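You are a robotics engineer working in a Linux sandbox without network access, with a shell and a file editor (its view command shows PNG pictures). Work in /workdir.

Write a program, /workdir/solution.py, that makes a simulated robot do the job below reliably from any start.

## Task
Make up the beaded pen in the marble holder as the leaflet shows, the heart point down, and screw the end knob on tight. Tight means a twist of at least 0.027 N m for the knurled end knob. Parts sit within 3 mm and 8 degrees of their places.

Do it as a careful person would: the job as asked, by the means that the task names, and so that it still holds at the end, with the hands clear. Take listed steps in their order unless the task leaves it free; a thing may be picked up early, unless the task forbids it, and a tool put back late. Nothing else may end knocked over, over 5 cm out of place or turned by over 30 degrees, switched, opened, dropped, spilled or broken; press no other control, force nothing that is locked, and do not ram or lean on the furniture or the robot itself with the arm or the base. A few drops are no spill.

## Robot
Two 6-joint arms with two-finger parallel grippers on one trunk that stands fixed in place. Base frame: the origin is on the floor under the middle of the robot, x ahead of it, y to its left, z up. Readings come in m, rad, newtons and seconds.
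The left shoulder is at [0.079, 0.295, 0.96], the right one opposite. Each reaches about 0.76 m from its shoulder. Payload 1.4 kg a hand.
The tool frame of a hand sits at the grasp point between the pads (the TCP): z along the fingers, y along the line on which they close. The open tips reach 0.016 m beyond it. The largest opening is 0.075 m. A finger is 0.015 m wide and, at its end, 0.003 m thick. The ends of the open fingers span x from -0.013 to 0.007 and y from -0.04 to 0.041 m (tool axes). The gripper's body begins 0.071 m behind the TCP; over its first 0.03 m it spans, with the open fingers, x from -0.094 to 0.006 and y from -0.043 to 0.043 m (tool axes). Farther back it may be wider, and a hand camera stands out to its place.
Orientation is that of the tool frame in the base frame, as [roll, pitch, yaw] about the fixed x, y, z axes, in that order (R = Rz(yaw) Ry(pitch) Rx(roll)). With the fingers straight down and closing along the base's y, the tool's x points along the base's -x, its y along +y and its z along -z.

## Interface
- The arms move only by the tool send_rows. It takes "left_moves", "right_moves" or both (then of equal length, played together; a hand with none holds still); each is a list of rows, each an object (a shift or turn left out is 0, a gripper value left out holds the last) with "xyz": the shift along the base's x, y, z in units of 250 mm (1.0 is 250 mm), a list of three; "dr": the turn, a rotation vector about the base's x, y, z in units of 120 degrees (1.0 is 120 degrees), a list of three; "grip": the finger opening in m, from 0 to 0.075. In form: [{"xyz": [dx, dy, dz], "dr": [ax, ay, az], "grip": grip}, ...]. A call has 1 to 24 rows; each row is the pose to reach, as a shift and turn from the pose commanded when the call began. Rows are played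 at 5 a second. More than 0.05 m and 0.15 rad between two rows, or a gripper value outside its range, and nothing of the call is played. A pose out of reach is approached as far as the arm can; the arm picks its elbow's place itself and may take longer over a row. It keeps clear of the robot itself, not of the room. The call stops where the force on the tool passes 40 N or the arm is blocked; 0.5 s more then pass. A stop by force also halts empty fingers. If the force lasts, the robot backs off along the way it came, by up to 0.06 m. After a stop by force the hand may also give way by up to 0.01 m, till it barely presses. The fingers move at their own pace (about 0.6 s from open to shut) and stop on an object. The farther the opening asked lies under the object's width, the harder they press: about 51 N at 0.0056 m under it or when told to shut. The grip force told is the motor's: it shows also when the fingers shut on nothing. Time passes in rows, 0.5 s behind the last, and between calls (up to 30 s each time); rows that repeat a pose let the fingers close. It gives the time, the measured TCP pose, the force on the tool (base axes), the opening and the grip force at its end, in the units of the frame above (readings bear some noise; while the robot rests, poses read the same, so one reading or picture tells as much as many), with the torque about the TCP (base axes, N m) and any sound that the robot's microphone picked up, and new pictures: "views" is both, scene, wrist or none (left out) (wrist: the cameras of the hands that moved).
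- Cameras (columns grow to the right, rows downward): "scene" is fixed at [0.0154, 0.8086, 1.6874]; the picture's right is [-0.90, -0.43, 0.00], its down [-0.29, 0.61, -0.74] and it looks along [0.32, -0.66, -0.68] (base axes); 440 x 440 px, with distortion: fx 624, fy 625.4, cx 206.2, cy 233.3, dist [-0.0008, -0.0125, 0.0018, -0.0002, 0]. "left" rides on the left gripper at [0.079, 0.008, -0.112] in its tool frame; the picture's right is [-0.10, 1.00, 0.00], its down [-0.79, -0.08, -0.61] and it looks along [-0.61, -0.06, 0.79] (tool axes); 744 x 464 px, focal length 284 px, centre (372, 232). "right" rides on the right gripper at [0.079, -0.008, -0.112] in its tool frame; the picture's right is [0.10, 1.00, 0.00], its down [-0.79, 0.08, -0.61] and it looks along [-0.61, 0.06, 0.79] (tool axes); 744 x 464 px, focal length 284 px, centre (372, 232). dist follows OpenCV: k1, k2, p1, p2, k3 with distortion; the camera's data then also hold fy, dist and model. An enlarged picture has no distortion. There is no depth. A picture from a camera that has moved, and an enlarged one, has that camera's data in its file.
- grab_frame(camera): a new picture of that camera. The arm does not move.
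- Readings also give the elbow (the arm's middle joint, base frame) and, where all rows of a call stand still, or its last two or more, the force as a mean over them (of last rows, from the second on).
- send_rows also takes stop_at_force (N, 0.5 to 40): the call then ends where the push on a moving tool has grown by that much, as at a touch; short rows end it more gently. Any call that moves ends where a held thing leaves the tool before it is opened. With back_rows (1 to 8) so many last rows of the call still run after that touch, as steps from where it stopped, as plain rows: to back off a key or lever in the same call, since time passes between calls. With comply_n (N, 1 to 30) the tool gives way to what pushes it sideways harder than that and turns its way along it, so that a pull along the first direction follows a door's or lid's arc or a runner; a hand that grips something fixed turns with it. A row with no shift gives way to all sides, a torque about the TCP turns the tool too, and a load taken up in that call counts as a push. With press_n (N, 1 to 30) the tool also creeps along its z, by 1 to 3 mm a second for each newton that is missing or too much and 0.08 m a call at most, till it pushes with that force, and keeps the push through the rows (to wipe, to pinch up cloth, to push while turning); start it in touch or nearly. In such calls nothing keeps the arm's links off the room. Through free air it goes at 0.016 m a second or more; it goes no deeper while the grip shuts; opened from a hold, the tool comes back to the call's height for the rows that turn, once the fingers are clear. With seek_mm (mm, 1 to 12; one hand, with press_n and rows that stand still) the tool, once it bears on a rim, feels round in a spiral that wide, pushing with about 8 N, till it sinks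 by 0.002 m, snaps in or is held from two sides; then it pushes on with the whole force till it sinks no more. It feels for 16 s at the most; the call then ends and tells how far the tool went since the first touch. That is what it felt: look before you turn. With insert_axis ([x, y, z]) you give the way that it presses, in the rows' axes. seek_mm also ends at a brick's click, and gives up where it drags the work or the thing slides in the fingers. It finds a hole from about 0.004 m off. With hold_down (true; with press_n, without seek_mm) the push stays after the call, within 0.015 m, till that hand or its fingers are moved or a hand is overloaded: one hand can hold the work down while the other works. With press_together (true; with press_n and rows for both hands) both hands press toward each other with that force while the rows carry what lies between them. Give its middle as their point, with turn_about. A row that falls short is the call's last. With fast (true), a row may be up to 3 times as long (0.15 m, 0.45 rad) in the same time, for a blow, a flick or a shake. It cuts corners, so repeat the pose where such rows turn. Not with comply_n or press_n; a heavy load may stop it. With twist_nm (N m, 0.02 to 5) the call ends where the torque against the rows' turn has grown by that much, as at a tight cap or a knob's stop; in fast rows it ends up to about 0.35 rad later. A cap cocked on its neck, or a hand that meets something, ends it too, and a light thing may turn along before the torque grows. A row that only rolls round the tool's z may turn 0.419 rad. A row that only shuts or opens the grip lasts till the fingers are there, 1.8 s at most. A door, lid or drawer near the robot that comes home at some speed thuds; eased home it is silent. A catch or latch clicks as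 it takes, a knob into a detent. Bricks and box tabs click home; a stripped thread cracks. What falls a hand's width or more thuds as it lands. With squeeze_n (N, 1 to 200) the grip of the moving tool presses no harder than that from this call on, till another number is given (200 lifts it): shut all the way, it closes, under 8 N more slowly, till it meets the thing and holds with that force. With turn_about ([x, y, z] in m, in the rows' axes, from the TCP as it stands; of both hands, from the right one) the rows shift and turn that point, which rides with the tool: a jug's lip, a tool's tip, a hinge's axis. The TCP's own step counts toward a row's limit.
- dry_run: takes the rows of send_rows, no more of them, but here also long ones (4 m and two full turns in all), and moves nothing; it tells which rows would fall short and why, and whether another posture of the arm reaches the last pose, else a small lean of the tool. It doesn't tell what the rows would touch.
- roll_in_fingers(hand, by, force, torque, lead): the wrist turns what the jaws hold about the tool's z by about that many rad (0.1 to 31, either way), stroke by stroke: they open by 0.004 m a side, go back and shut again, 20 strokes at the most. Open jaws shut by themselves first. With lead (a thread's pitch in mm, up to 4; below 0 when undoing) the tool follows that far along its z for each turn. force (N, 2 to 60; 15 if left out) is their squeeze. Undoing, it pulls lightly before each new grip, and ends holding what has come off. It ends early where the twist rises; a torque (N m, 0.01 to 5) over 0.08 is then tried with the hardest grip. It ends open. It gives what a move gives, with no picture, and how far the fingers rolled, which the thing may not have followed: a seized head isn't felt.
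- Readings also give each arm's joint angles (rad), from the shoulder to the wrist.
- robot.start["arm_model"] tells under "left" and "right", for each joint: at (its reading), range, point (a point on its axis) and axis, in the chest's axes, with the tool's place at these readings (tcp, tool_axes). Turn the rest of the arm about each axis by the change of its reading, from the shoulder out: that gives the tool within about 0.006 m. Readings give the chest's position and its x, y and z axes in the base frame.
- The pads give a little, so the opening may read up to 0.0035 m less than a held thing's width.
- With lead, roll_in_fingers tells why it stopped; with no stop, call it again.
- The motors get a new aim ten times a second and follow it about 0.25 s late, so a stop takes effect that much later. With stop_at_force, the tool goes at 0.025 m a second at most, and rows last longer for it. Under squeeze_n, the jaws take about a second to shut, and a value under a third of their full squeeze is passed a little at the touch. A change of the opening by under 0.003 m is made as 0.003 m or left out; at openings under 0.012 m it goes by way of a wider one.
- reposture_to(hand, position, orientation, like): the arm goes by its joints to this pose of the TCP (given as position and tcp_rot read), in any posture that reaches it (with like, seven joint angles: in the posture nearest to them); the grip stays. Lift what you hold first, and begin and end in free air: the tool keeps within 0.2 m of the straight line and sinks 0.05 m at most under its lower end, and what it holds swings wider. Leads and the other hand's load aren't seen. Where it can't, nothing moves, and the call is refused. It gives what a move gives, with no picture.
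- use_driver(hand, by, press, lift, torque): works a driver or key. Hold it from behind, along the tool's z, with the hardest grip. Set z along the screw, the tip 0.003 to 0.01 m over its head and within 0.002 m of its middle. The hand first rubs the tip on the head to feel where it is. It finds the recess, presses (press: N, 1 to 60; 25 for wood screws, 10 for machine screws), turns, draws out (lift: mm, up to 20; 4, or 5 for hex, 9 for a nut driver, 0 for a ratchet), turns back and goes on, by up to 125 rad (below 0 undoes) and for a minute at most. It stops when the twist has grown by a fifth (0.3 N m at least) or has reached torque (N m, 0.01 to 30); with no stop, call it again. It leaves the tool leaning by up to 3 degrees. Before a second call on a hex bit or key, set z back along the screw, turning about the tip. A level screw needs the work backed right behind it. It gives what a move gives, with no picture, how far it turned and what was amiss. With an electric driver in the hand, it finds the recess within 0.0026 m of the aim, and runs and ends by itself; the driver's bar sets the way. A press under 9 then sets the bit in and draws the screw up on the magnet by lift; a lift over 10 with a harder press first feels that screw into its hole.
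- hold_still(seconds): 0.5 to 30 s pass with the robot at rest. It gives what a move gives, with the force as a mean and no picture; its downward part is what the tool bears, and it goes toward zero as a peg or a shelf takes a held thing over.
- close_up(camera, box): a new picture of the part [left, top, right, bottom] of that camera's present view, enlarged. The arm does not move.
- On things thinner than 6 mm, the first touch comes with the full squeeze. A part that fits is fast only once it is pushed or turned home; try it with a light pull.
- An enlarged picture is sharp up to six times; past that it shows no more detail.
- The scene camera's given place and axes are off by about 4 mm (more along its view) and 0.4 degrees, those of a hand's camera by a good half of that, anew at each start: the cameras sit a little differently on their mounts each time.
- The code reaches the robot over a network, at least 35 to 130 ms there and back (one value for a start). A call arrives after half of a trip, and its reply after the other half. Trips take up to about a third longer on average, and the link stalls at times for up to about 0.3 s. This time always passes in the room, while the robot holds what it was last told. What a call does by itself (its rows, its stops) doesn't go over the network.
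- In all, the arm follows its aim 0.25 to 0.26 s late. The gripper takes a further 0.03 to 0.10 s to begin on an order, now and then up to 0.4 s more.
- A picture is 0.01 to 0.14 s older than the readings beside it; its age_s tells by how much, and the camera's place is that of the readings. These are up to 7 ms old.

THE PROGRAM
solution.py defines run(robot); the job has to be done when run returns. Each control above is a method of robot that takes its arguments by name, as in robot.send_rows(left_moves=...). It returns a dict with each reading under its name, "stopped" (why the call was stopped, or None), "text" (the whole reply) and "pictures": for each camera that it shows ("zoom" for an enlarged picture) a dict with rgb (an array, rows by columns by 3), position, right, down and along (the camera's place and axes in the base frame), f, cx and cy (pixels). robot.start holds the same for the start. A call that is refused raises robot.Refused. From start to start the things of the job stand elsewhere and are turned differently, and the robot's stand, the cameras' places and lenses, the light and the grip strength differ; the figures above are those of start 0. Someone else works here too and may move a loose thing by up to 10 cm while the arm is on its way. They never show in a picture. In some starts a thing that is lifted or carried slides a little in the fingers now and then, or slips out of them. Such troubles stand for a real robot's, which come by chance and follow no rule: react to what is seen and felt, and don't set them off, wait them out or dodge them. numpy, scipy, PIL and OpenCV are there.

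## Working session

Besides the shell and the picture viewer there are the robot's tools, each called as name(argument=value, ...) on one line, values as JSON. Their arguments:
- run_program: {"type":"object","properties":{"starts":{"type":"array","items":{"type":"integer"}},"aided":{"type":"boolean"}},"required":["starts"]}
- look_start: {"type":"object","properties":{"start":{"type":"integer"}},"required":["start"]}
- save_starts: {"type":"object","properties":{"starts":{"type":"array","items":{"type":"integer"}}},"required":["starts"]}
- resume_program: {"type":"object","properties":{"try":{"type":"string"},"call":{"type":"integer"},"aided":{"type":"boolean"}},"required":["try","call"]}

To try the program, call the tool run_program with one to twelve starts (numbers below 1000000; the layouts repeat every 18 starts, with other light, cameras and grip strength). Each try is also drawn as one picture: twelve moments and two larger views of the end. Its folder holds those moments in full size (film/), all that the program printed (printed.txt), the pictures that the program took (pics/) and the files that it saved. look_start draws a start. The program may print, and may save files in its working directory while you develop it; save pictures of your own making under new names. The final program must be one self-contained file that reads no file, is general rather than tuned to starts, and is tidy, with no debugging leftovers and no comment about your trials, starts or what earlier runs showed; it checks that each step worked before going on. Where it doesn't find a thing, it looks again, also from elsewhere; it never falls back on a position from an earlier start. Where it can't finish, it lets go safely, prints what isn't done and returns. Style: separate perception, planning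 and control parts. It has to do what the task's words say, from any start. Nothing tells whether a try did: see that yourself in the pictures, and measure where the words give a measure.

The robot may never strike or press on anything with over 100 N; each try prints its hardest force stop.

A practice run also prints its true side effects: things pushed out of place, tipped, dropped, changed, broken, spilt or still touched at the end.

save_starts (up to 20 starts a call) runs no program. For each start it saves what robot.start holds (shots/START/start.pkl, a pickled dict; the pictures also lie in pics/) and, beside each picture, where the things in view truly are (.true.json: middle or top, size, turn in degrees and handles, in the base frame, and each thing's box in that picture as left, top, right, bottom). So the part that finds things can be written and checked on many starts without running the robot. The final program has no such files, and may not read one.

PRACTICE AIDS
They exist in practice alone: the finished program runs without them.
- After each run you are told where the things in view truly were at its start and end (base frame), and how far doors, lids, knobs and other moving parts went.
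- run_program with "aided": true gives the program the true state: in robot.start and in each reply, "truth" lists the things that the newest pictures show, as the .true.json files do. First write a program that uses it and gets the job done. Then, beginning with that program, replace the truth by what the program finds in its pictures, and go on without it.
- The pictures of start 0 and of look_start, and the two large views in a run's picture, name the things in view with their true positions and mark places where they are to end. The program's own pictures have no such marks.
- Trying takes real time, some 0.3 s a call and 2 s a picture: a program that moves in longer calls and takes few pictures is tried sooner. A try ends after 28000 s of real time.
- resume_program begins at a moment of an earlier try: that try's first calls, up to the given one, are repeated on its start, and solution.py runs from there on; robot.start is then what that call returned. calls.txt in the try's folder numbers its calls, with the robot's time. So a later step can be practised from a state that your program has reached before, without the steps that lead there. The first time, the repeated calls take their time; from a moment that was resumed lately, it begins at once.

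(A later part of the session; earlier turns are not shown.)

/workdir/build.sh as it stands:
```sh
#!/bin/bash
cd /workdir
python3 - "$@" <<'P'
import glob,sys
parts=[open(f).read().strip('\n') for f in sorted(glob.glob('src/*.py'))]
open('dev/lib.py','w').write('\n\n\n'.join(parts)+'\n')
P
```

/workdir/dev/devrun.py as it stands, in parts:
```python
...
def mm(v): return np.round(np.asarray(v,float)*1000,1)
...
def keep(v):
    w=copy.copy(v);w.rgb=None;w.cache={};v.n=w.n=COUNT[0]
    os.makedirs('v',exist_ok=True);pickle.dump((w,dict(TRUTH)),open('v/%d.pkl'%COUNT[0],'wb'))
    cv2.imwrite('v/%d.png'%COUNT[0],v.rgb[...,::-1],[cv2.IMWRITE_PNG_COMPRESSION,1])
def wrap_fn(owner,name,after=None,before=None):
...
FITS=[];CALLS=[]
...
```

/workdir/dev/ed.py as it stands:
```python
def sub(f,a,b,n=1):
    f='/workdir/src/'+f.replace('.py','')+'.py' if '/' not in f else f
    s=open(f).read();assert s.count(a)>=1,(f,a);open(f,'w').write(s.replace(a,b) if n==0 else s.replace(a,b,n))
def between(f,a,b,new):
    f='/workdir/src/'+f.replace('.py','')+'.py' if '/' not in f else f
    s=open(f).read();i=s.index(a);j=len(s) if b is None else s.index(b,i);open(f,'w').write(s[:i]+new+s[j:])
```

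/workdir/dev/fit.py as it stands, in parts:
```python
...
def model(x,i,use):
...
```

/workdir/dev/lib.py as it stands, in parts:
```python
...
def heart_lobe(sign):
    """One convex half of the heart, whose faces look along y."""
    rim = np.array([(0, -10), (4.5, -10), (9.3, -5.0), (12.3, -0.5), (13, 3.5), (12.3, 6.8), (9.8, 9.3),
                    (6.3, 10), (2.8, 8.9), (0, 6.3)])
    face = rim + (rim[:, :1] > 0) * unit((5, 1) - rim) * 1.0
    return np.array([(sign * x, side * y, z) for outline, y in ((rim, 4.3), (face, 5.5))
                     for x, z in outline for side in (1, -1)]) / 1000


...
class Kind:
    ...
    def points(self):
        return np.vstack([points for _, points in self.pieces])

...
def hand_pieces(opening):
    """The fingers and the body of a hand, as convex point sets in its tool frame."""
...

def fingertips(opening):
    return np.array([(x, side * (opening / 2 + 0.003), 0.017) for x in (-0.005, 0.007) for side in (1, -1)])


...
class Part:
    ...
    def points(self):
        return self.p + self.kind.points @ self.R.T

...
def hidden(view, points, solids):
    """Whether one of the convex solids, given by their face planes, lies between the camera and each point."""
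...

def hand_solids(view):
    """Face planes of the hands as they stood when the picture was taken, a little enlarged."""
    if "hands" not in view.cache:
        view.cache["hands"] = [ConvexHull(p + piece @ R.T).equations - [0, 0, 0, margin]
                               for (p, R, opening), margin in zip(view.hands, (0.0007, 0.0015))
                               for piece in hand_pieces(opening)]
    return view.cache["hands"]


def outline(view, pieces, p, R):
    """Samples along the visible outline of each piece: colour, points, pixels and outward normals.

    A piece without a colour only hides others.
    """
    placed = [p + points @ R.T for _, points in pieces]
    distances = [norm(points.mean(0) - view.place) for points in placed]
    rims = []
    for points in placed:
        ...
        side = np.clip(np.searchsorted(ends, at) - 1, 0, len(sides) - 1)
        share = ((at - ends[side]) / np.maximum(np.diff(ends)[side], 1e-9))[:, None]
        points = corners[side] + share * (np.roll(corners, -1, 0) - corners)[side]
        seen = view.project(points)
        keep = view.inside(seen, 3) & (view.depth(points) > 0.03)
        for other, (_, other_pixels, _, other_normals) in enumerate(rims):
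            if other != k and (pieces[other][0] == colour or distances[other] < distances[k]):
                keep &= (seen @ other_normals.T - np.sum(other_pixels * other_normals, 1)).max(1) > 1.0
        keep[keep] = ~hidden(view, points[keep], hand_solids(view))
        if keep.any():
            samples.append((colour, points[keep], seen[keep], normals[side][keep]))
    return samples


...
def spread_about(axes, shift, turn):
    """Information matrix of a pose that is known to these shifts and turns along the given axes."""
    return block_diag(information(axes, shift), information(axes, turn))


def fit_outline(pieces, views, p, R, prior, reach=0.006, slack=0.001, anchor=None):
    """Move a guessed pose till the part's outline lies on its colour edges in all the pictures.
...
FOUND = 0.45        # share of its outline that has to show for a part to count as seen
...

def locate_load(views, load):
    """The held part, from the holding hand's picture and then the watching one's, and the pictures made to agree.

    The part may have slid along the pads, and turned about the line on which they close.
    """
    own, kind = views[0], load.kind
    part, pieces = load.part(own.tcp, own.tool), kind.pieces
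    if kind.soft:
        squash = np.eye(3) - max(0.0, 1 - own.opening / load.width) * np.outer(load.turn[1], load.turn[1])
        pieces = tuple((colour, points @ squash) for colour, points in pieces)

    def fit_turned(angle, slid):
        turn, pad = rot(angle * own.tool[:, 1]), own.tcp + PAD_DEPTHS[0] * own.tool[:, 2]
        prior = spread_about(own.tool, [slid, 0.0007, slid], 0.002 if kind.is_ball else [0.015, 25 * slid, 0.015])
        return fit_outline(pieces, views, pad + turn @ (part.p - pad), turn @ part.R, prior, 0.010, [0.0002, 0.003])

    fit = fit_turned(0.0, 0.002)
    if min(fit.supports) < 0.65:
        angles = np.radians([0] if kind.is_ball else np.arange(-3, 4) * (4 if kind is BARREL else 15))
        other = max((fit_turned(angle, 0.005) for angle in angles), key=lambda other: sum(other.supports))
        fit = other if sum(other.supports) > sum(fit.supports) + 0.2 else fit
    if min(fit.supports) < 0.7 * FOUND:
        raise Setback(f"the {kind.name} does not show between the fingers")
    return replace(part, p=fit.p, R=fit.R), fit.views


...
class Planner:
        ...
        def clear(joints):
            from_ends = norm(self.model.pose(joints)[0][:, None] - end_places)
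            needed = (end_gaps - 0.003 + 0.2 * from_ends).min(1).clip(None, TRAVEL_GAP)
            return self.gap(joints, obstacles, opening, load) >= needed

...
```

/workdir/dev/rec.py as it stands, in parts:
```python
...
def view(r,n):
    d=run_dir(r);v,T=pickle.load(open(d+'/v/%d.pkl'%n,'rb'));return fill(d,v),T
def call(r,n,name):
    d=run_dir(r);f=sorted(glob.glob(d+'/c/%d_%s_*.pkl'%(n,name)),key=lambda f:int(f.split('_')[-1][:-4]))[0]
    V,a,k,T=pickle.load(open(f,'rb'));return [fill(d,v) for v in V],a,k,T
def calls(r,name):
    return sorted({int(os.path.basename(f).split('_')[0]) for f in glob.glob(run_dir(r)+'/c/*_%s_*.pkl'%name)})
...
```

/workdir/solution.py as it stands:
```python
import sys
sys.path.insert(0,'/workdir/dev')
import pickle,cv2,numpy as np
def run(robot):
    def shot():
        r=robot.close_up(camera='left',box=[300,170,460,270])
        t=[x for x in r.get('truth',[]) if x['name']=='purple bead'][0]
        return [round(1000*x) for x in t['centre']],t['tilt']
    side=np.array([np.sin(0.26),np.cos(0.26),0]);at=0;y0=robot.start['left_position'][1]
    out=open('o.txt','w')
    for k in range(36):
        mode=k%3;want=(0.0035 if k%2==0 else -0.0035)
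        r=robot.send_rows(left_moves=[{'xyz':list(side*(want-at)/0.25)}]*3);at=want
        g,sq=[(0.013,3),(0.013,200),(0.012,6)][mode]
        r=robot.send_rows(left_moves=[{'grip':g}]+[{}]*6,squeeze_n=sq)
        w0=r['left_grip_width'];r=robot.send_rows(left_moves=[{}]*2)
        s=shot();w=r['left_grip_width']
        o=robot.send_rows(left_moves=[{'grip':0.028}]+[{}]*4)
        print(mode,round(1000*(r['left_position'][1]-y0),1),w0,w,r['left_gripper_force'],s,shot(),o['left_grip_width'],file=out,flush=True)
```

```bash
cd /workdir; cat src/60_job.py; cat dev/f1.py dev/t3.py dev/an4.py dev/lg.sh
```

```text
# =============================================================================
# The job
# =============================================================================

ORDER = (BARREL,) + BEADS + (KNOB,)
MOST_SETBACKS = 14
TOUCH = 0.004       # by which the fingertips are aimed below the table, to be sure to get down round a low part


class Job:
    """The leaflet's steps. After any setback the table is mapped anew and the work goes on from what is seen."""

    def __init__(self, robot):
        self.crew = Crew(robot)
        self.placed = 0             # so many parts of ORDER are seen to be in place
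        self.unconfirmed = False    # the next one has been let go, and may be in place too
        self.tight = False
        self.attempts = 0           # to deliver the part in hand
        self.views = {}             # the pictures by which each loose part was identified

    @property
    def scene(self):
        return self.crew.scene

    @property
    def beads_on(self):
        return int(np.clip(self.placed - 1, 0, len(BEADS)))

    def run(self):
        for _ in range(MOST_SETBACKS):
            try:
                self.crew.withdraw()
                self.take_stock()
                while self.placed < len(ORDER):
                    self.deliver(self.fetch(ORDER[self.placed]))
                self.tighten()
                self.crew.withdraw()
                print("The pen is made up and its knob is tight.")
                return
            except (Setback, self.crew.arms[0].robot.Refused) as setback:
                print("Setback:", setback)
        self.give_up()

    def give_up(self):
        steps = [self.crew.withdraw] + [functools.partial(self.put_down, arm) for arm in self.crew.arms if arm.load]
        for step in steps + [self.crew.withdraw]:
            try:
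                step()
            except (Setback, self.crew.arms[0].robot.Refused) as setback:
                print("Setback:", setback)
        missing = [f"the {kind.name} is not in place" for kind in ORDER[self.placed:]]
        print("Not done:", "; ".join(missing + ["the knob is not tight"] * (not self.tight)) or "the hands are not clear")

    # ---- Knowing where things are

    def take_stock(self):
        """Map the table, and find the socket or the pen exactly."""
        self.crew.survey(with_pen=self.placed > 0 or self.unconfirmed)
        scene = self.scene
        if scene.pen:
            views = self.crew.inspect([scene.pen.at(-0.03), scene.pen.at(ROD_TOP + KNOB.height)], 0.015, scene.pen)
            self.read_pen(views, slack=0.0005)
            return
        socket = locate_socket(self.crew.inspect(scene.holder, 0.02), scene.holder)
        if socket is None:
            raise Setback("the holder's socket does not show")
        scene.holder, scene.socket_yaw = socket
        self.placed, self.unconfirmed = 0, False
        scene.soundings.append(scene.holder - HOLDER_HEIGHT * UP)
        self.clear_holder()

    def read_pen(self, views, slack):
        """Locate the pen, and count the part that was last let go if it shows in its place."""
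        scene, kind = self.scene, ORDER[min(self.placed, len(ORDER) - 1)]
        scene.pen, views = locate_pen(views, scene.pen, self.beads_on, slack=slack)
        scene.holder = scene.pen.at(MOUTH_LEVEL)
        if self.unconfirmed:
            seat = seat_of(kind, self.beads_on)
            height = seat if kind is BARREL else height_on_pen(views, scene.pen, kind, seat)
            self.unconfirmed = False
            if height is None or abs(height - seat) > 0.004:
                return False
            self.placed += 1
        return True

    def examine(self, sighting):
        """Look closely at a sighting, and put what is found there in its place."""
        scene = self.scene
        points = [sighting.at(-0.1), sighting.at(0.1)] if sighting.kind is BARREL else sighting.p
        views = self.crew.inspect(points, 0.022)
        part = identify(views, sighting)
        scene.parts.remove(sighting)
        if part is None or any(other.identified and norm(other.p - part.p) < 0.008 for other in scene.parts):
            return
        scene.parts = [other for other in scene.parts if other.identified or part.block.aside(other.p) > 0.004] + [part]
        self.views[part] = views
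        if part.kind is not BARREL and not scene.support(part):
            scene.soundings.append(np.r_[part.p[:2], part.foot])

    def find(self, kind):
        while True:
            for part in self.scene.parts:
                if part.identified and part.kind is kind:
                    return part
            sightings = [part for part in self.scene.parts if not part.identified and part.kind.colour == kind.colour]
            if not sightings:
                raise Setback(f"the {kind.name} is not to be seen")
            self.examine(sightings[0])

    # ---- Taking parts up and setting them down

    def clear_holder(self):
        """Move those parts away from the holder that could hardly be taken once the pen stands in it."""
        def near_holder():
            return [part for part in self.scene.parts
                    if part.kind is not BARREL and norm((part.p - self.scene.holder)[:2]) < 0.11]

        if any(arm.load for arm in self.crew.arms):
            return
        while sightings := [part for part in near_holder() if not part.identified]:
            self.examine(sightings[0])
        for part in near_holder():
            way = plan_clearing(self.crew.planners, self.scene, part)
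            if way:
                self.put_down(self.pick(way[0], part), way[1])

    def fetch(self, kind):
        """Get a part into one hand in such a way that it can go to its place. Returns that arm."""
        for arm in self.crew.arms:
            if arm.load and arm.load.kind is kind and self.attempts < 2:
                return arm
            if arm.load:
                self.put_down(arm)
        for detours in range(3):
            part = self.find(kind)
            grasp, spot = FetchPlan(self.crew.planners, self.scene, self.beads_on).best(part, may_detour=not detours)
            arm = self.pick(grasp, part)
            if spot is None:
                return arm
            self.put_down(arm, spot)
        raise Setback(f"the {kind.name} cannot be held in a useful way")

    def pick(self, grasp, part):
        arm, kind = self.crew.arms[self.crew.planners.index(grasp.planner)], part.kind
        self.crew.park(arm.partner)
        arm.open(grasp.opening)
        p, R = grasp.tool_pose(part)
        self.crew.travel(arm, p + STANDOFF * UP, R)
        arm.settle(p + 0.022 * UP, R, tolerance=0.002)
        found = relocate(self.views[part] + [arm.zoom(part.points, 0.012)], part)
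        if found is None or norm(found.p - part.p) > 0.005:
            raise Setback(f"the {kind.name} is not where it lay")
        p, R = grasp.tool_pose(found)
        arm.settle(p + 0.012 * UP, R, tolerance=0.001)
        on_table = kind is not BARREL and (p + fingertips(grasp.opening) @ R.T)[:, 2].min() < found.foot + 0.002
        arm.move(p - TOUCH * on_table * UP, R, step=0.004, free=False)
        if not on_table:
            arm.settle(p, R, tolerance=0.0012, tries=2)
        arm.shut(kind.squeeze)
        self.scene.parts.remove(part)
        arm.load, self.attempts = grasp.load_at(found, arm.pose[0], arm.opening), 0
        arm.shift(STANDOFF * UP, step=0.01, free=False)
        return arm

    def put_down(self, arm, pose=None):
        """Set the load down on the table at this tool pose, or at any free spot."""
        self.crew.park(arm.partner)
        if pose is None:
            ways = plan_put_downs(arm.planner, self.scene, arm.load, arm.partner.planner.parked_obstacle)
            if not ways:
                raise Setback(f"there is no room to set the {arm.load.kind.name} down")
            pose = ways[0][1]
        p, R = pose
        self.crew.travel(arm, p + STANDOFF * UP, R)
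        arm.settle(p + 0.01 * UP, R, tolerance=0.001)
        p = p + (self.scene.table_at(p) - 0.001 - arm.load.part(p, R).foot) * UP
        arm.move(p, R, step=0.003, free=False)
        part = arm.load.part(*arm.pose)
        self.scene.parts.append(part.as_sighting())
        arm.open(arm.load.width + 0.010)
        arm.shift(STANDOFF * UP, step=0.01, free=False)

    # ---- Putting parts on

    def deliver(self, worker):
        """Bring the worker's load to its place, let go, and see that it is there."""
        kind, self.attempts = worker.load.kind, self.attempts + 1
        self.crew.park(worker.partner)
        cost, turn = plan_delivery(worker.planner, self.scene, worker.load, self.beads_on,
                                   worker.partner.planner.parked_obstacle)
        if np.isinf(cost):
            raise Setback(f"the {kind.name} cannot be brought to its place as it is held")
        target, travel = target_of(self.scene, kind, self.beads_on)
        self.crew.travel(worker, *self.pose_over(worker, turn, HOVER + 0.02))
        self.post_watcher(worker, target, self.pose_over(worker, spin(-FIRST_TURN * (kind is KNOB)) @ turn, -travel))
        if kind is BARREL:
            self.insert_barrel(worker, turn)
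        elif kind is KNOB:
            self.start_knob(worker, turn)
        else:
            self.thread_bead(worker, turn)
        self.let_go(worker)
        self.scene.pen = self.scene.pen or standing_pen(self.scene.holder)
        if not self.read_pen(self.watch(worker), slack=[0.0001, 0.002]):
            self.unconfirmed = True
            raise Setback(f"the {kind.name} does not show on the pen")
        self.crew.rise(worker)

    def let_go(self, worker):
        self.unconfirmed = True
        worker.open(worker.load.width + 0.02)
        worker.shift(0.025 * UP, step=0.008, free=False)

    def post_watcher(self, worker, target, lowest):
        """Find a place from which the idle hand's camera makes out both the load and its target."""
        setback = Setback(f"the {worker.partner.side} camera cannot get a view of the work")
        for _ in self.crew.watch_posts(worker, target, lowest):
            try:
                self.measure(worker)
                return
            except Setback as failure:
                setback = failure
        raise setback

    def pose_over(self, worker, turn, gap):
        """The tool pose that holds the load's lower end that far over the rod's end or the socket."""
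        kind = worker.load.kind
        lean = np.eye(3) if kind is BARREL else turn_onto(UP, self.scene.pen.axis)
        target = target_of(self.scene, kind, self.beads_on)[0]
        return worker.load.tool_pose(target + (gap + kind.height / 2) * lean[:, 2], lean @ turn)

    def watch(self, worker):
        """Pictures of the work by the working hand and by the watching one."""
        pen = self.scene.pen
        points = [pen.at(-0.005), pen.at(ROD_TOP + 0.005)] if pen else [self.scene.holder]
        if worker.load:
            points.append(worker.load.part(*worker.pose).at(COLLAR_TOP))
        return [arm.zoom(points, 0.012) for arm in (worker, worker.partner)]

    def measure(self, worker):
        """Locate the load and its target. Returns where the load's lower end is from the target, across and along."""
        scene, load = self.scene, worker.load
        part, views = locate_load(self.watch(worker), load)
        p, R = worker.pose
        load.offset, load.turn = (part.p - p) @ R, R.T @ part.R
        if load.kind is BARREL:
            if part.foot > scene.holder[2] + 0.007:
                scene.holder = relocate_socket(views, scene.holder)
            offset = part.at(-ROD_TOP) - scene.holder
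        else:
            scene.pen = locate_pen(views, scene.pen, self.beads_on, part)[0]
            offset = (part.at(-load.kind.height / 2) - scene.pen.at(ROD_TOP)) @ scene.pen.R
        return norm(offset[:2]), offset[2]

    def insert_barrel(self, worker, turn):
        for _ in range(5):
            worker.settle(*self.pose_over(worker, turn, HOVER), tolerance=0.0012, tries=2)
            if self.measure(worker)[0] < 0.002:
                break
        else:
            raise Setback("the barrel cannot be lined up")
        for twist in np.radians([0, 8, -8, 16, -16, 24, -24]):
            worker.move(*self.pose_over(worker, spin(twist) @ turn, -INSERTION), step=0.004,
                        pivot=worker.load.offset, free=False)
            if self.measure(worker)[1] < 0.005 - INSERTION:
                return
        raise Setback("the barrel does not go into the socket")

    def line_up(self, worker, turn):
        """Hover the load so that the shoulder alone will bring it onto the rod. Returns how far over the rod it is."""
        load, standing, joints = worker.load, self.scene.pen, None
        for attempt in range(10):
            if joints is None:
                joints, reached = worker.model.joints_for(*self.pose_over(worker, turn, 0.0), worker.joints)
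                if not reached:
                    break
                joints = worker.raised(joints, HOVER)
            worker.swing_to(joints)
            along = self.measure(worker)[1]
            part, pen = load.part(*worker.pose), self.scene.pen
            if along < 0.003 and pen.p[2] > standing.p[2] + 0.005:
                worker.dip(pen.p[2] - standing.p[2])
                self.let_go(worker)
                raise Setback(f"the {load.kind.name} sticks on the rod")
            miss, joints = worker.landing(part.at(-load.kind.height / 2), pen.at(ROD_TOP))
            askew = angle_between(part.axis, pen.axis) > np.radians(3.5) or norm(joints - worker.joints) > 0.025
            if askew or not 0.4 * HOVER < along < 1.7 * HOVER:
                joints = None
            elif miss < 0.0008 + 0.00008 * attempt:
                return along
        raise Setback(f"the {load.kind.name} cannot be lined up")

    def thread_bead(self, worker, turn):
        load = worker.load
        for _ in range(4):
            worker.dip(self.line_up(worker, turn) + 0.008)
            across, along = self.measure(worker)
            if across < 0.002 and along > -0.004:
                worker.dip(0.006)
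                across, along = self.measure(worker)
            if across < 0.003 and along < -0.004:
                travel = target_of(self.scene, load.kind, self.beads_on)[1] - load.overhang
                worker.move(*self.pose_over(worker, turn, -travel), step=0.005, free=False)
                return
            worker.dip(along - HOVER)
        raise Setback(f"the {load.kind.name} does not go onto the rod")

    def start_knob(self, worker, turn):
        """Set the knob on the rod and give it a first turn. Once the thread holds, a light pull lifts the pen."""
        for _ in range(4):
            worker.dip(self.line_up(worker, turn) + 0.004)
            standing, turned = self.scene.pen, spin(-FIRST_TURN) @ turn
            try:
                worker.move(*self.pose_over(worker, turned, -0.002), pivot=worker.load.offset, free=False)
                worker.dip(-0.010)
                holds = self.measure(worker)[1] < 0.002 and self.scene.pen.p[2] > standing.p[2] + 0.003
            except Setback:
                holds = worker.load is not None         # lifting it further might draw the pen out of the holder
                if not holds:
                    raise
            if holds:
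                self.scene.pen = standing
                worker.move(*self.pose_over(worker, turned, -0.001), step=0.003, free=False)
                return
        raise Setback("the knob does not go onto the rod")

    def tighten(self):
        if not self.tight:
            self.placed, self.unconfirmed = len(ORDER) - 1, True        # after a setback the knob is looked for again
            Screwing(self.crew).run()
            self.placed, self.unconfirmed, self.tight = len(ORDER), False, True


def run(robot):
    Job(robot).run()
# fit the finger's shape to watcher pictures
from rec import *
D=[]
for r in ['32.0','32.1','32.2','32.4','32.5','32.6','32.7','32.8']:
    last=None
    for n in calls(r,'locate_load'):
        V,a,k,T=call(r,n,'locate_load');v=V[1];P,R,o=v.hands[1];key=np.round((v.place-P)@R/0.08).tolist()+[a[0].kind.name]
        if key!=last:
            v.hands=v.hands[:1];D.append((r,n,v,P,R,o))
        last=key
print(len(D))
def fingers(x,o):
    back,slope,t0,ts,cb,cf,fs,gap,rnd=x
    pts=[]
    for z,ins in((16.3,rnd),(16.3-rnd,0),(-25,0)):
        d=16.3-z;b=back-slope*d;f=6+fs*d;t=t0+ts*d
        pts+=[(b+ins,0,z),(f-ins,0,z),(b+ins+cb*t,t,z),(f-ins-cf*t,t,z)]
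    pts=np.array(pts)/1000+[0,o/2+gap/1000,0]
    return tuple(('dark',pts*[1,s,1]) for s in(1,-1))
def score(x,show=False):
    S=[]
    for r,n,v,P,R,o in D:
        f=fit_outline(fingers(x,o),[v],P,R,spread_about(R,1e-5,1e-3),0.012,0.01);S.append(f)
    return S
if __name__=='__main__':
    x=np.array([-5,0.9,3,0.2,0.0,0.0,0.0,0.3,1.0]);st=np.array([1,0.08,0.8,0.06,0.3,0.2,0.04,0.5,0.7])
    sc=lambda x:np.mean([f.support for f in score(x)])
    t=time.time();best=sc(x);print(best,time.time()-t,flush=True)
    for it in range(3):
        for j in range(len(x)):
            for s in(1,-1):
                moved=False
                while time.time()-t<520:
                    y=x.copy();y[j]+=s*st[j];b=sc(y)
                    if b<=best or y[8]<0.05: break
                    x,best,moved=y,b,True
                if moved: break
        print(np.round(x,2).tolist(),best,flush=True);st*=0.6
from rec import *
ims=[]
for s in sys.argv[1:]:
    r,n=s.split(':');n=int(n)
    V,a,k,T=call(r,n,'locate_load');l=a[0];TRUTH.update(T)
    _,b,_,_=call(r,n,'locate_pen');pen,count,old=b[:3]
    p,W=locate_load(V,l);q,W2=locate_pen(W,pen,count,p)
    print(s,pd(p),mm((p.p-V[0].tcp)@V[0].tool),'|',pd(q),[mm(w.place-v.place) for v,w in zip(V,W2)],'az',dg(heading(V[1].place-p.p)-heading(V[0].place-p.p)))
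    for v in W2:
        c=v.project((p.p+q.at(ROD_TOP))/2);sc=v.f/v.depth(p.p);h=0.028*sc;z=370/(2*h)
        M=np.array([[z,0,185-z*(c[0]-.5)],[0,z,185-z*(c[1]-.5)]]);im=cv2.warpAffine(v.rgb[...,::-1],M,(370,370),flags=cv2.INTER_CUBIC)
        for pieces,o in((p.kind.pieces,p),(pen_pieces(count),q)):
            for _,X,u,nn in outline(v,pieces,o.p,o.R):
                for x in (u-.5)@M[:,:2].T+M[:,2]: cv2.circle(im,tuple(np.round(x*16).astype(int)),14,(255,255,0),-1,cv2.LINE_AA,4)
        im=up(im);cv2.putText(im,s,(4,14),0,0.5,(0,255,255));ims.append(im)
while len(ims)%4: ims.append(ims[0]*0)
cv2.imwrite('/workdir/a.png',np.vstack([np.hstack(ims[i:i+4]) for i in range(0,len(ims),4)]))
# replay load+pen, compare (load - top bead) with truth, old result from the record
from rec import *
wrap_fn(lib,"fit_outline",lambda f,*a,**k:FITS.append(f))
for r in sys.argv[1:]:
    E=[]
    for n in calls(r,'locate_load'):
        V,a,k,T=call(r,n,'locate_load');l=a[0]
        if l.kind is BARREL or n not in calls(r,'locate_pen'): continue
        _,b,_,_=call(r,n,'locate_pen');pen,count,old=b[:3]
        if count<3: continue
        try:
            p,W=locate_load(V,l);FITS.clear();q,W=locate_pen(W,pen,count,p)
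        except Setback as e: print(n,e);continue
        top=BEADS[count-1];est=q.at(stack_top(count)-top.height/2)
        near=lambda K,x:min((np.array(t['centre']) for t in T[NK[K.name]]),key=lambda c:norm(c-x))
        e=mm((p.p-est)-(near(l.kind,p.p)-near(top,est)))
        E.append(np.r_[e,min(sup()),np.degrees(angle_between(q.axis,UP))-T['pen barrel'][0]['tilt']])
        if norm(e[:2])>1.6: print(r,n,l.kind.name,e,sup(),dg(q.axis[:2]),T['pen barrel'][0]['tilt'])
    E=np.array(E);print(r,len(E),'mean',np.round(E.mean(0),2).tolist(),'rms',np.round(np.sqrt((E**2).mean(0)),2).tolist())
#!/bin/bash
# lg.sh RUNDIR [from] [to]  short log
awk -v a=${2:-0} -v b=${3:-99999} -F'[][]' '{n=$2+0; if(n>=a&&n<=b) print}' /workdir/runs/$1/log.txt | grep -v "^\[[0-9]*\]  \+\(pen\|socket\|load\)" | cut -c1-${W:-170}
```

```bash
cd /workdir; ./build.sh; cp dev/lib.py solution.py; cd dev; export OMP_NUM_THREADS=1; cat rec.py harness.py | head -150; time python3 t3.py 32.0:299 32.2:269 32.6:396 32.4:443 32.0:341 32.6:285
```

```text
from devrun import *
import glob
def run_dir(r): return '/workdir/runs/%03d_start%s'%(int(r.split('.')[0]),r.split('.')[1]) if '.' in str(r) else glob.glob('/workdir/runs/%03d_*'%int(r))[0]
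def fill(d,v):
    for dd in [d]+sorted(glob.glob('/workdir/runs/*_'+d.split('_')[-1]),reverse=True):
        f=dd+'/v/%d.png'%v.n
        if os.path.exists(f) and dd<=d: v.rgb=cv2.imread(f)[...,::-1].copy();return v
def view(r,n):
    d=run_dir(r);v,T=pickle.load(open(d+'/v/%d.pkl'%n,'rb'));return fill(d,v),T
def call(r,n,name):
    d=run_dir(r);f=sorted(glob.glob(d+'/c/%d_%s_*.pkl'%(n,name)),key=lambda f:int(f.split('_')[-1][:-4]))[0]
    V,a,k,T=pickle.load(open(f,'rb'));return [fill(d,v) for v in V],a,k,T
def calls(r,name):
    return sorted({int(os.path.basename(f).split('_')[0]) for f in glob.glob(run_dir(r)+'/c/*_%s_*.pkl'%name)})
def over(v,items,like=None):
    im=None
    for pieces,p,R in items: im=draw(v,pieces,p,R,im=im,like=like)
    if im is None: im=v.rgb[...,::-1].copy()
    im=up(im);cv2.putText(im,str(v.n),(4,14),0,0.5,(0,255,255));return im
if __name__=='__main__':
    r=sys.argv[1];ims=[]
    for a in sys.argv[2:]:
        n,name=(a.split(':')+['view'])[:2];n=int(n)
        if name=='view': ims.append(over(view(r,n)[0],[]));continue
        if name=='load':
            V,a,k,T=call(r,n,'locate_load');p,V=locate_load(V,*a);ims+=[over(v,[(p.kind.pieces,p.p,p.R)]) for v in V]
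        if name=='pen':
            V,a,k,T=call(r,n,'locate_pen');p,V=locate_pen(V,*a,**k);ims+=[over(v,[(pen_pieces(a[1]),p.p,p.R)]) for v in V]
        if name in('id','re'):
            V,a,k,T=call(r,n,'identify' if name=='id' else 'relocate');p=(identify if name=='id' else relocate)(V,*a) or a[0];ims+=[over(v,[(p.kind.pieces,p.p,p.R)]) for v in (V if name=='id' else V[-1:])]
    sheet(ims,scale=float(os.environ.get('S',1)),cols=int(os.environ.get('C',2)))
import sys,os,pickle,time
sys.path.insert(0,'/workdir/dev')
from lib import *
import lib
np.set_printoptions(precision=1,suppress=True,linewidth=170)
REAL=[None];TRUTH={};COUNT=[0]
class Proxy:
    def __getattr__(s,n):
        if n.startswith('__'): raise AttributeError(n)
        a=getattr(REAL[0],n)
        if not callable(a) or isinstance(a,type): return a
        def f(**k):
            r=a(**k);COUNT[0]+=1;note(r)
            return r
        return f
def note(r):
    T=r.get('truth')
    if T:
        names={t['name'] for t in T}
        for n in names: TRUTH[n]=[t for t in T if t['name']==n]
def attach(robot):
    REAL[0]=robot;note(robot.start);return Proxy()
def checkpoint(name,state):
    pickle.dump((state,TRUTH,COUNT[0]),open(name+'.pkl','wb'));print('checkpoint',name,'call',COUNT[0])
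def restore(path):
    state,T,n=pickle.load(open(path,'rb'));TRUTH.update(T);COUNT[0]=n;return state
def save(v,name):
    cv2.imwrite(name+'.png',np.rot90(v.rgb,2)[...,::-1]);pickle.dump((v,dict(TRUTH)),open(name+'.view','wb'))
def sheet(files,out='/workdir/a.png',cols=2,scale=1.0):
    ims=[cv2.imread(f) if isinstance(f,str) else f for f in files]
    ims=[cv2.resize(i,(int(744*scale),int(464*scale)),interpolation=cv2.INTER_AREA) for i in ims]
    for i,f in zip(ims,files):
        if isinstance(f,str): cv2.putText(i,os.path.basename(f)[:-4],(4,14),0,0.5,(0,255,255))
    while len(ims)%cols: ims.append(ims[0]*0)
    cv2.imwrite(out,np.vstack([np.hstack(ims[i:i+cols]) for i in range(0,len(ims),cols)]))
def ld(n):
    v,T=pickle.load(open(n if n.endswith('.view') else n+'.view','rb'))
    if not hasattr(v,'other_hand'):
        v.other_hand=getattr(v,'other',None) if v.model.side=='right' else None
        v.model.white=np.array([0.02,0.04])
    v.update();return v,T
def draw(v,pieces,p,R,shift=(0,0),im=None,like=None):
    if im is None:
        im=v.rgb[...,::-1].copy() if like is None else cv2.cvtColor((likeness(v,like)*255).astype(np.uint8),cv2.COLOR_GRAY2BGR)
    for c,X,u,n in outline(v,pieces,p,R):
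        for a in u+shift: cv2.circle(im,tuple(np.round((a-.5)*16).astype(int)),12,(255,255,0),-1,cv2.LINE_AA,4)
    return im
def up(im): return np.rot90(im,2).copy()
32.0:299 gold spacer [411.8 260.8 937.2] ax[2.2 0.4] yaw9 T-off [ 4.8  2.8 -3.8] yaw -53.0 tilt 1 [ 1.8 -0.   9.7] | pen barrel [408.2 260.8 823.2] ax[0.8 0.7] yaw0 T-off [ 2.2  2.8 -3.8] yaw -4.0 tilt 1 [array([-0.6,  0.1,  0.4]), array([-0.1, -0.6, -2.4])] az -301.2
32.2:269 gold spacer [602.5  69.4 932.7] ax[ 3.3 -0.8] yaw-9 T-off [-3.5 -2.6 -7.3] yaw -94.0 tilt 4 [ 3.9  0.1 12.6] | pen barrel [598.5  69.4 819.6] ax[ 3.  -1.1] yaw0 T-off [-5.5 -2.6 -7.4] yaw -51.0 tilt 2 [array([ 0.8, -0.4, -0.4]), array([ 3.5, -2.3,  0. ])] az -289.5
32.6:396 end knob [568.8  39.3 917.5] ax[ 3.5 -1.1] yaw20 T-off [-3.2  3.3 -2.5] yaw -28.0 tilt 8 [-1.2 -1.2 11.4] | pen barrel [562.   42.6 823.1] ax[ 0.8 -1. ] yaw0 T-off [-1.   3.6 -3.9] yaw 2.0 tilt 1 [array([ 4.3, -1. , -2. ]), array([ 8.6,  2.6, -0.5])] az -315.3
32.4:443 end knob [423.7 156.1 922. ] ax[ 0.7 -1.4] yaw20 T-off [11.7  1.1  2. ] yaw -24.0 tilt 17 [-3.5 -0.4 10.6] | pen barrel [417.6 159.  828.3] ax[ 1.7 -1.9] yaw0 T-off [7.6 2.  1.3] yaw 1.0 tilt 2 [array([-5.3,  1.2,  5. ]), array([ 4.4,  2.4, -4.4])] az -325.2
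32.0:341 green bead [407.1 264.4 934. ] ax[0.4 1.3] yaw39 T-off [ 4.1  2.4 -3. ] yaw -74.0 tilt 8 [ 3.2  0.2 10. ] | pen barrel [405.8 261.9 824.1] ax[-0.1  1.4] yaw0 T-off [-0.2  2.9 -2.9] yaw -4.0 tilt 2 [array([-4.1,  0.7,  2.7]), array([-1.8,  1.2, -2.3])] az -282.0
32.6:285 gold spacer [563.8  38.4 907.6] ax[0.9 0.1] yaw30 T-off [-6.2  2.4 -2.4] yaw -126.0 tilt 3 [ 3.1 -1.2 12.6] | pen barrel [559.3  41.  823.6] ax[ 2.6 -1. ] yaw0 T-off [-5.7  2.  -3.4] yaw 2.0 tilt 3 [array([ 1.2, -0.8, -0.7]), array([ 0.1,  0. , -0.2])] az -305.0
real	0m7.612s
user	0m7.445s
sys	0m0.177s
```

View /workdir/a.png

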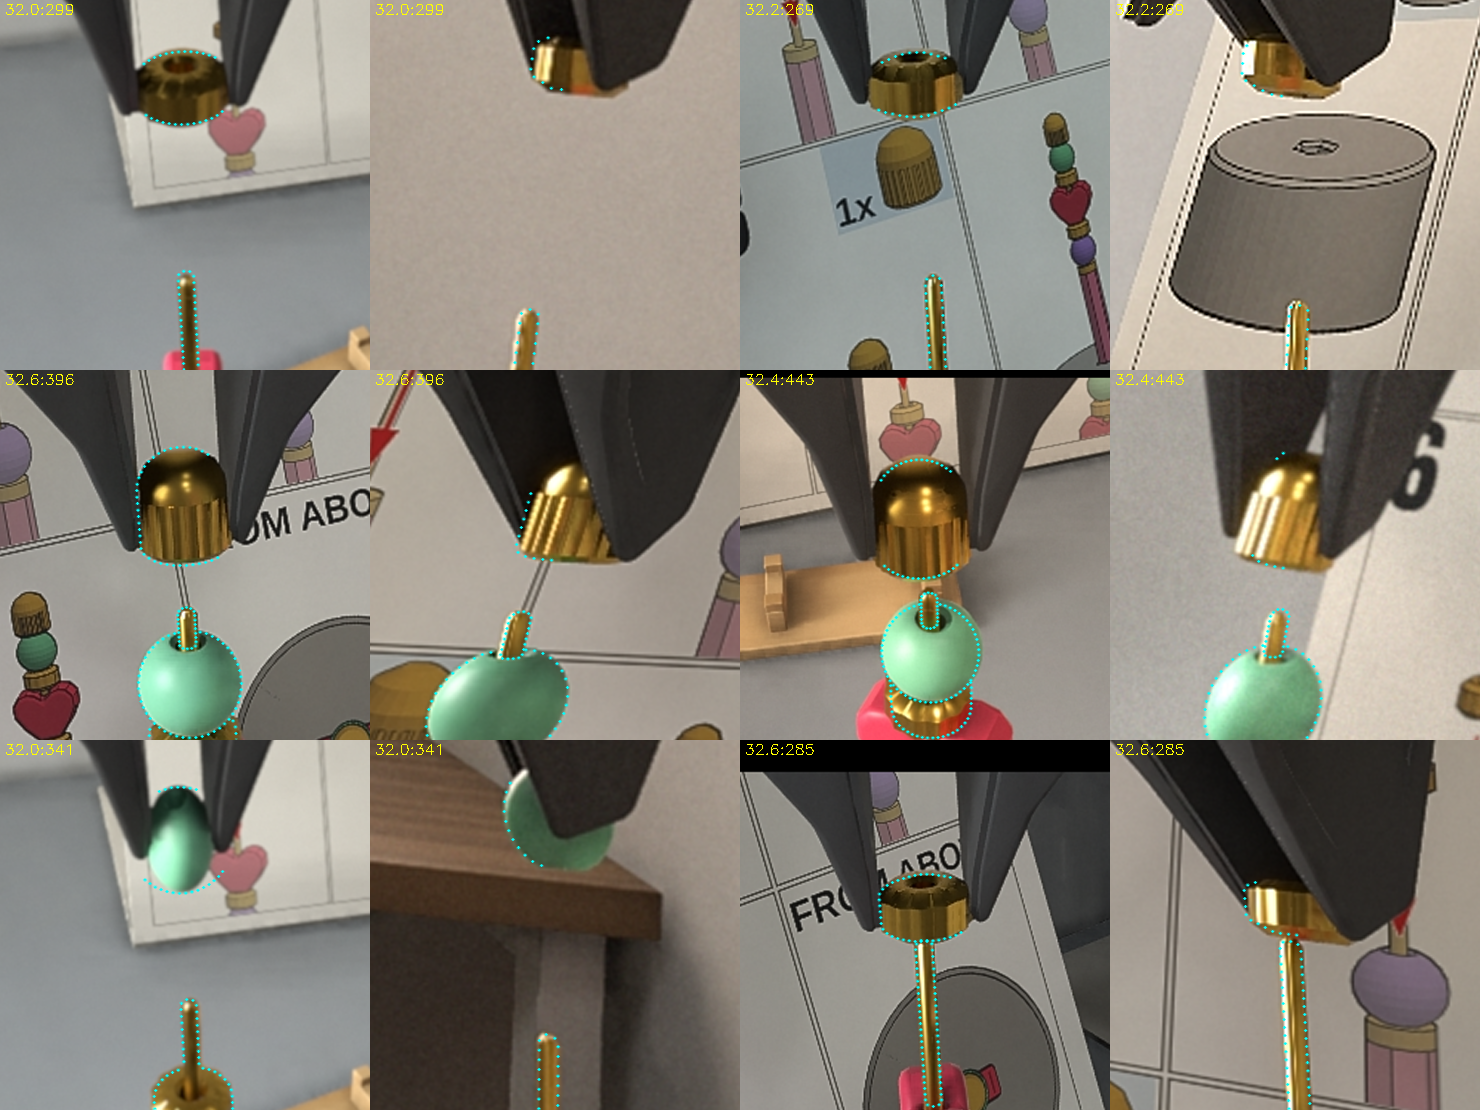

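```bash
cd /workdir/dev; export OMP_NUM_THREADS=1; cat > /tmp/e1.py <<'E'
from ed import *
sub('15_shapes','''def fingertips(opening):''','''def finger_ends(opening):
    """The outline of the two fingers' ends in the tool frame."""
    stations = [(16.3, -4.8, 4.8, 2.0), (15.1, -7.1, 6, 2.2), (-25, -43, 6, 10.3)]
    finger = np.array([(x, y + 0.3 + 500 * opening, z) for z, back, front, thickness in stations
                       for x in (back, front) for y in (0, thickness)]) / 1000
    return tuple(("dark", finger * [1, side, 1]) for side in (1, -1))


def fingertips(opening):''')
sub('15_shapes','''for side in (1, -1)])
''','''for side in (1, -1)])
''') if False else None
between('30_fit','def hand_solids(view):','def outline(','''def hand_solids(view):
    """Face planes of the hands as they stood when the picture was taken."""
    if "hands" not in view.cache:
        view.cache["hands"] = [ConvexHull(p + piece @ R.T).equations - [0, 0, 0, 0.0004]
                               for p, R, opening in view.hands for piece in hand_pieces(opening)]
    return view.cache["hands"]


''')
sub('30_fit','''        keep[keep] = ~hidden(view, points[keep], hand_solids(view))
''','''        if colour != "dark":
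            keep[keep] = ~hidden(view, points[keep], hand_solids(view))
''')
sub('35_locate','''def locate_load(views, load):''','''def aligned_on_fingers(view, hand):
    """The picture displaced so that this hand's fingers show where they are, and how far it may still be out."""
    p, R, opening = hand
    doubt = 0.001 if hand is view.hands[0] else 0.004
    fit = fit_outline(finger_ends(opening), [view], p, R, spread_about(R, 1e-5, 1e-3), 3 * doubt, 2 * doubt, p)
    return (fit.views[0], 0.0004) if fit.support > FOUND else (view, doubt)


def locate_load(views, load):''')
E
python3 /tmp/e1.py; cd ..; ./build.sh; cd dev; cat > t5.py <<'E'
from rec import *
wrap_fn(lib,"fit_outline",lambda f,*a,**k:FITS.append(f))
for r in sys.argv[1:]:
    last=None
    for n in calls(r,'locate_load'):
        V,a,k,T=call(r,n,'locate_load');v=V[1];P,R,o=v.hands[1];key=np.round((v.place-P)@R/0.08).tolist()+[a[0].kind.name]
        if key!=last:
            FITS.clear()
            A=aligned_on_fingers(V[0],V[0].hands[0]);B=aligned_on_fingers(V[1],V[1].hands[1])
            print(r,n,a[0].kind.name[:6],V[0].model.side[0],'own',mm((A[0].place-V[0].place)@V[0].axes),'%.2f'%FITS[0].support,'watch',mm(B[0].place-V[1].place),'%.2f'%FITS[1].support)
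        last=key
E
python3 t5.py 32.0 32.2 32.4 32.6 32.5
```

```text
Traceback (most recent call last):
  File "/tmp/e1.py", line 1, in <module>
    from ed import *
ModuleNotFoundError: No module named 'ed'
Traceback (most recent call last):
  File "/workdir/dev/t5.py", line 9, in <module>
    A=aligned_on_fingers(V[0],V[0].hands[0]);B=aligned_on_fingers(V[1],V[1].hands[1])
      ^^^^^^^^^^^^^^^^^^
NameError: name 'aligned_on_fingers' is not defined
```

```bash
cd /workdir/dev; export OMP_NUM_THREADS=1; PYTHONPATH=. python3 /tmp/e1.py; cd ..; ./build.sh; cd dev; python3 t5.py 32.0 32.2 32.4 32.6 32.5
```

```text
32.0 71 pen ba l own [0. 0. 0.] 0.26 watch [0. 0. 0.] 0.30
32.0 78 pen ba l own [0. 0. 0.] 0.36 watch [0. 0. 0.] 0.15
32.0 111 purple l own [-0.2 -2.9  0.1] 0.74 watch [-0.3 -0.1 -6.3] 0.65
32.0 117 purple l own [-0.2 -2.8 -0.2] 0.90 watch [-1.4 -1.9 -5.5] 0.73
32.0 153 gold s l own [-0.2 -3.   1. ] 0.82 watch [-2.1 -0.2 -6.3] 0.75
32.0 156 gold s l own [-0.2 -2.6 -0.1] 0.82 watch [-2.7 -1.4 -5.9] 0.82
32.0 199 gold s l own [-0.2 -2.9  0.3] 0.86 watch [-2.  -0.9 -5.5] 0.76
32.0 259 heart  l own [-0.3 -2.7  1. ] 0.68 watch [-1.1 -0.2 -6.7] 0.48
32.0 265 heart  l own [-0.3 -2.6  0.9] 0.68 watch [-3.4 -2.2 -5.4] 0.59
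32.0 299 gold s l own [-0.2 -2.8  0. ] 0.76 watch [-1.  -1.7 -6.6] 0.80
32.0 341 green  l own [-0.3 -2.6 -0.1] 0.78 watch [-0.9 -2.4 -5.9] 0.55
32.0 347 green  l own [-0.2 -2.8  0.6] 0.82 watch [0. 0. 0.] 0.35
32.0 374 end kn l own [-0.1 -2.8  0.5] 0.77 watch [-1.7 -2.4 -6.2] 0.71
32.0 394 end kn l own [-0.1 -2.9  1.1] 0.77 watch [-2.3 -1.9 -5.7] 0.71
32.2 86 pen ba l own [0. 0. 0.] 0.30 watch [-1.2 -1.  -0.1] 0.61
32.2 90 pen ba l own [0. 0. 0.] 0.36 watch [-1.9 -1.4 -0.2] 0.45
32.2 101 pen ba l own [0. 0. 0.] 0.38 watch [0. 0. 0.] 0.41
32.2 128 purple l own [-0.4 -0.9 -1.1] 0.77 watch [ 1.  -1.7 -0.8] 0.85
32.2 131 purple l own [-0.4 -0.8 -1.2] 0.74 watch [-0.3 -0.9 -0.9] 0.86
32.2 167 gold s l own [-0.4 -0.9 -0.2] 0.79 watch [0. 0. 0.] 0.39
32.2 204 heart  l own [-0.5 -0.8 -0.2] 0.64 watch [ 0.3 -0.9 -0.2] 0.75
32.2 269 gold s l own [-0.4 -0.8 -0.9] 0.81 watch [ 1.2 -2.8 -0.6] 0.66
32.2 272 gold s l own [-0.4 -0.8 -0.7] 0.85 watch [ 0.2 -2.3 -1.1] 0.80
32.2 302 green  l own [-0.4 -0.7 -1.9] 0.77 watch [ 0.2 -2.1 -0.7] 0.56
32.2 305 green  l own [-0.4 -0.7 -1.9] 0.80 watch [-0.6 -2.  -0.9] 0.81
32.2 336 end kn l own [-0.4 -0.8 -1.3] 0.73 watch [ 2.1 -1.8 -0.4] 0.90
32.2 356 end kn l own [-0.4 -0.8 -1.3] 0.73 watch [ 1.3 -1.4 -0.5] 0.85
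32.4 123 pen ba l own [0. 0. 0.] 0.27 watch [ 2.6 -1.1 -5.9] 0.57
32.4 133 pen ba l own [0. 0. 0.] 0.19 watch [0. 0. 0.] 0.08
32.4 165 purple l own [-0.  -4.  -1.1] 0.82 watch [-1.3 -0.7 -5.7] 0.60
32.4 223 purple l own [-0.  -3.9 -1.7] 0.82 watch [-3.7  0.9 -4.5] 0.50
32.4 226 purple l own [-0.  -4.2 -0.7] 0.83 watch [-3.4 -0.7 -4.7] 0.49
32.4 278 gold s l own [-0.  -4.2 -1.7] 0.88 watch [-2.6  0.7 -6.5] 0.67
32.4 318 heart  r own [0.7 0.2 0.9] 0.52 watch [-0.3 -3.5  5.4] 0.58
32.4 355 gold s r own [0.7 0.2 0.3] 0.75 watch [0. 0. 0.] 0.36
32.4 396 green  l own [-0.  -3.9 -1.6] 0.76 watch [-2.5  0.1 -6.6] 0.75
32.4 399 green  l own [-0.  -4.  -1.1] 0.76 watch [-3.  -0.4 -5.5] 0.77
32.4 437 end kn l own [-0.1 -4.  -0.5] 0.69 watch [-3.4  1.5 -5.4] 0.71
32.4 440 end kn l own [-0.1 -4.  -0.6] 0.71 watch [-3.4  1.4 -4.9] 0.73
32.4 443 end kn l own [-0.  -4.  -0.4] 0.72 watch [-2.8  1.  -4.4] 0.66
32.4 448 end kn l own [-0.  -4.  -0.7] 0.68 watch [-3.6  0.8 -4.4] 0.76
32.6 115 pen ba l own [0. 0. 0.] 0.36 watch [0. 0. 0.] 0.45
32.6 122 pen ba l own [0. 0. 0.] 0.37 watch [0. 0. 0.] 0.44
32.6 153 purple l own [ 1.  -0.9 -1.8] 0.78 watch [-1.  -0.5  1.6] 0.59
32.6 162 purple l own [ 1.  -0.9 -1.6] 0.80 watch [-1.5 -1.1  2.2] 0.61
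32.6 192 gold s r own [ 0.2 -1.9 -1.2] 0.51 watch [-0.6  0.9 -1.2] 0.66
32.6 195 gold s r own [ 0.3 -1.9 -1.6] 0.74 watch [-1.5  0.3 -0.9] 0.69
32.6 240 heart  l own [ 1.  -1.  -1.1] 0.66 watch [-0.3  1.4 -0.3] 0.48
32.6 279 gold s l own [ 1.  -0.9 -0.6] 0.84 watch [-2.   0.8 -0.1] 0.65
32.6 331 green  l own [ 1.  -0.9 -0.9] 0.69 watch [-1.1 -1.1  0.8] 0.65
32.6 373 end kn l own [ 1.  -0.8 -2. ] 0.75 watch [-1.3 -1.1  1.7] 0.68
32.6 390 end kn l own [0. 0. 0.] 0.41 watch [-1.3 -0.9  1.1] 0.64
32.6 393 end kn l own [ 1. -1. -2.] 0.74 watch [-1.9  0.2  1.3] 0.58
32.6 404 end kn l own [0. 0. 0.] 0.38 watch [-1.7 -0.2  1.4] 0.66
32.6 407 end kn l own [ 1.  -1.  -1.9] 0.74 watch [-1.6  0.4  1.3] 0.62
32.6 433 end kn l own [0. 0. 0.] 0.40 watch [-1.8  0.1  1.6] 0.63
32.6 436 end kn l own [ 1.  -1.1 -1.6] 0.73 watch [-1.9  0.7  1.5] 0.60
32.6 453 end kn l own [0. 0. 0.] 0.39 watch [-2.2  0.1  1.3] 0.64
32.6 511 end kn l own [ 1.  -1.  -0.2] 0.69 watch [-1.9  0.2 -0.6] 0.65
32.6 528 end kn l own [0. 0. 0.] 0.43 watch [-1.4 -0.   0.4] 0.74
32.6 531 end kn l own [ 1.  -1.  -0.5] 0.74 watch [-1.9  0.3 -0.6] 0.65
32.6 542 end kn l own [0. 0. 0.] 0.41 watch [-1.4 -0.1  0.2] 0.72
32.6 545 end kn l own [ 1.  -0.9 -0.9] 0.77 watch [-2.1 -0.4 -0.3] 0.71
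32.5 74 pen ba l own [0. 0. 0.] 0.30 watch [0. 0. 0.] 0.21
32.5 106 purple l own [ 0.2 -1.5  0.3] 0.78 watch [-1.7 -1.8 -3.4] 0.79
32.5 147 gold s l own [ 0.1 -1.7  1.5] 0.78 watch [-1.6 -0.7 -3.8] 0.84
32.5 189 heart  l own [ 0.2 -1.8  1.4] 0.82 watch [-1.7 -1.9 -3. ] 0.73
32.5 192 heart  l own [ 0.2 -1.7  1.3] 0.84 watch [-1.6 -2.  -3.6] 0.72
32.5 198 heart  l own [ 0.2 -1.7  1.1] 0.85 watch [-1.7 -2.1 -2.7] 0.76
32.5 227 gold s l own [ 0.1 -1.6  1.1] 0.79 watch [-1.6 -1.7 -3.2] 0.81
32.5 278 green  l own [ 0.1 -1.7  0.9] 0.63 watch [-0.4 -1.3 -3.9] 0.84
32.5 281 green  l own [ 0.1 -1.6  0.2] 0.75 watch [-1.2 -1.3 -3.2] 0.85
32.5 311 end kn l own [ 0.1 -1.4 -0.2] 0.67 watch [-1.2  0.1 -3.7] 0.73
32.5 322 end kn l own [ 0.2 -1.4 -0.3] 0.66 watch [-2.4 -1.  -3.7] 0.82
```

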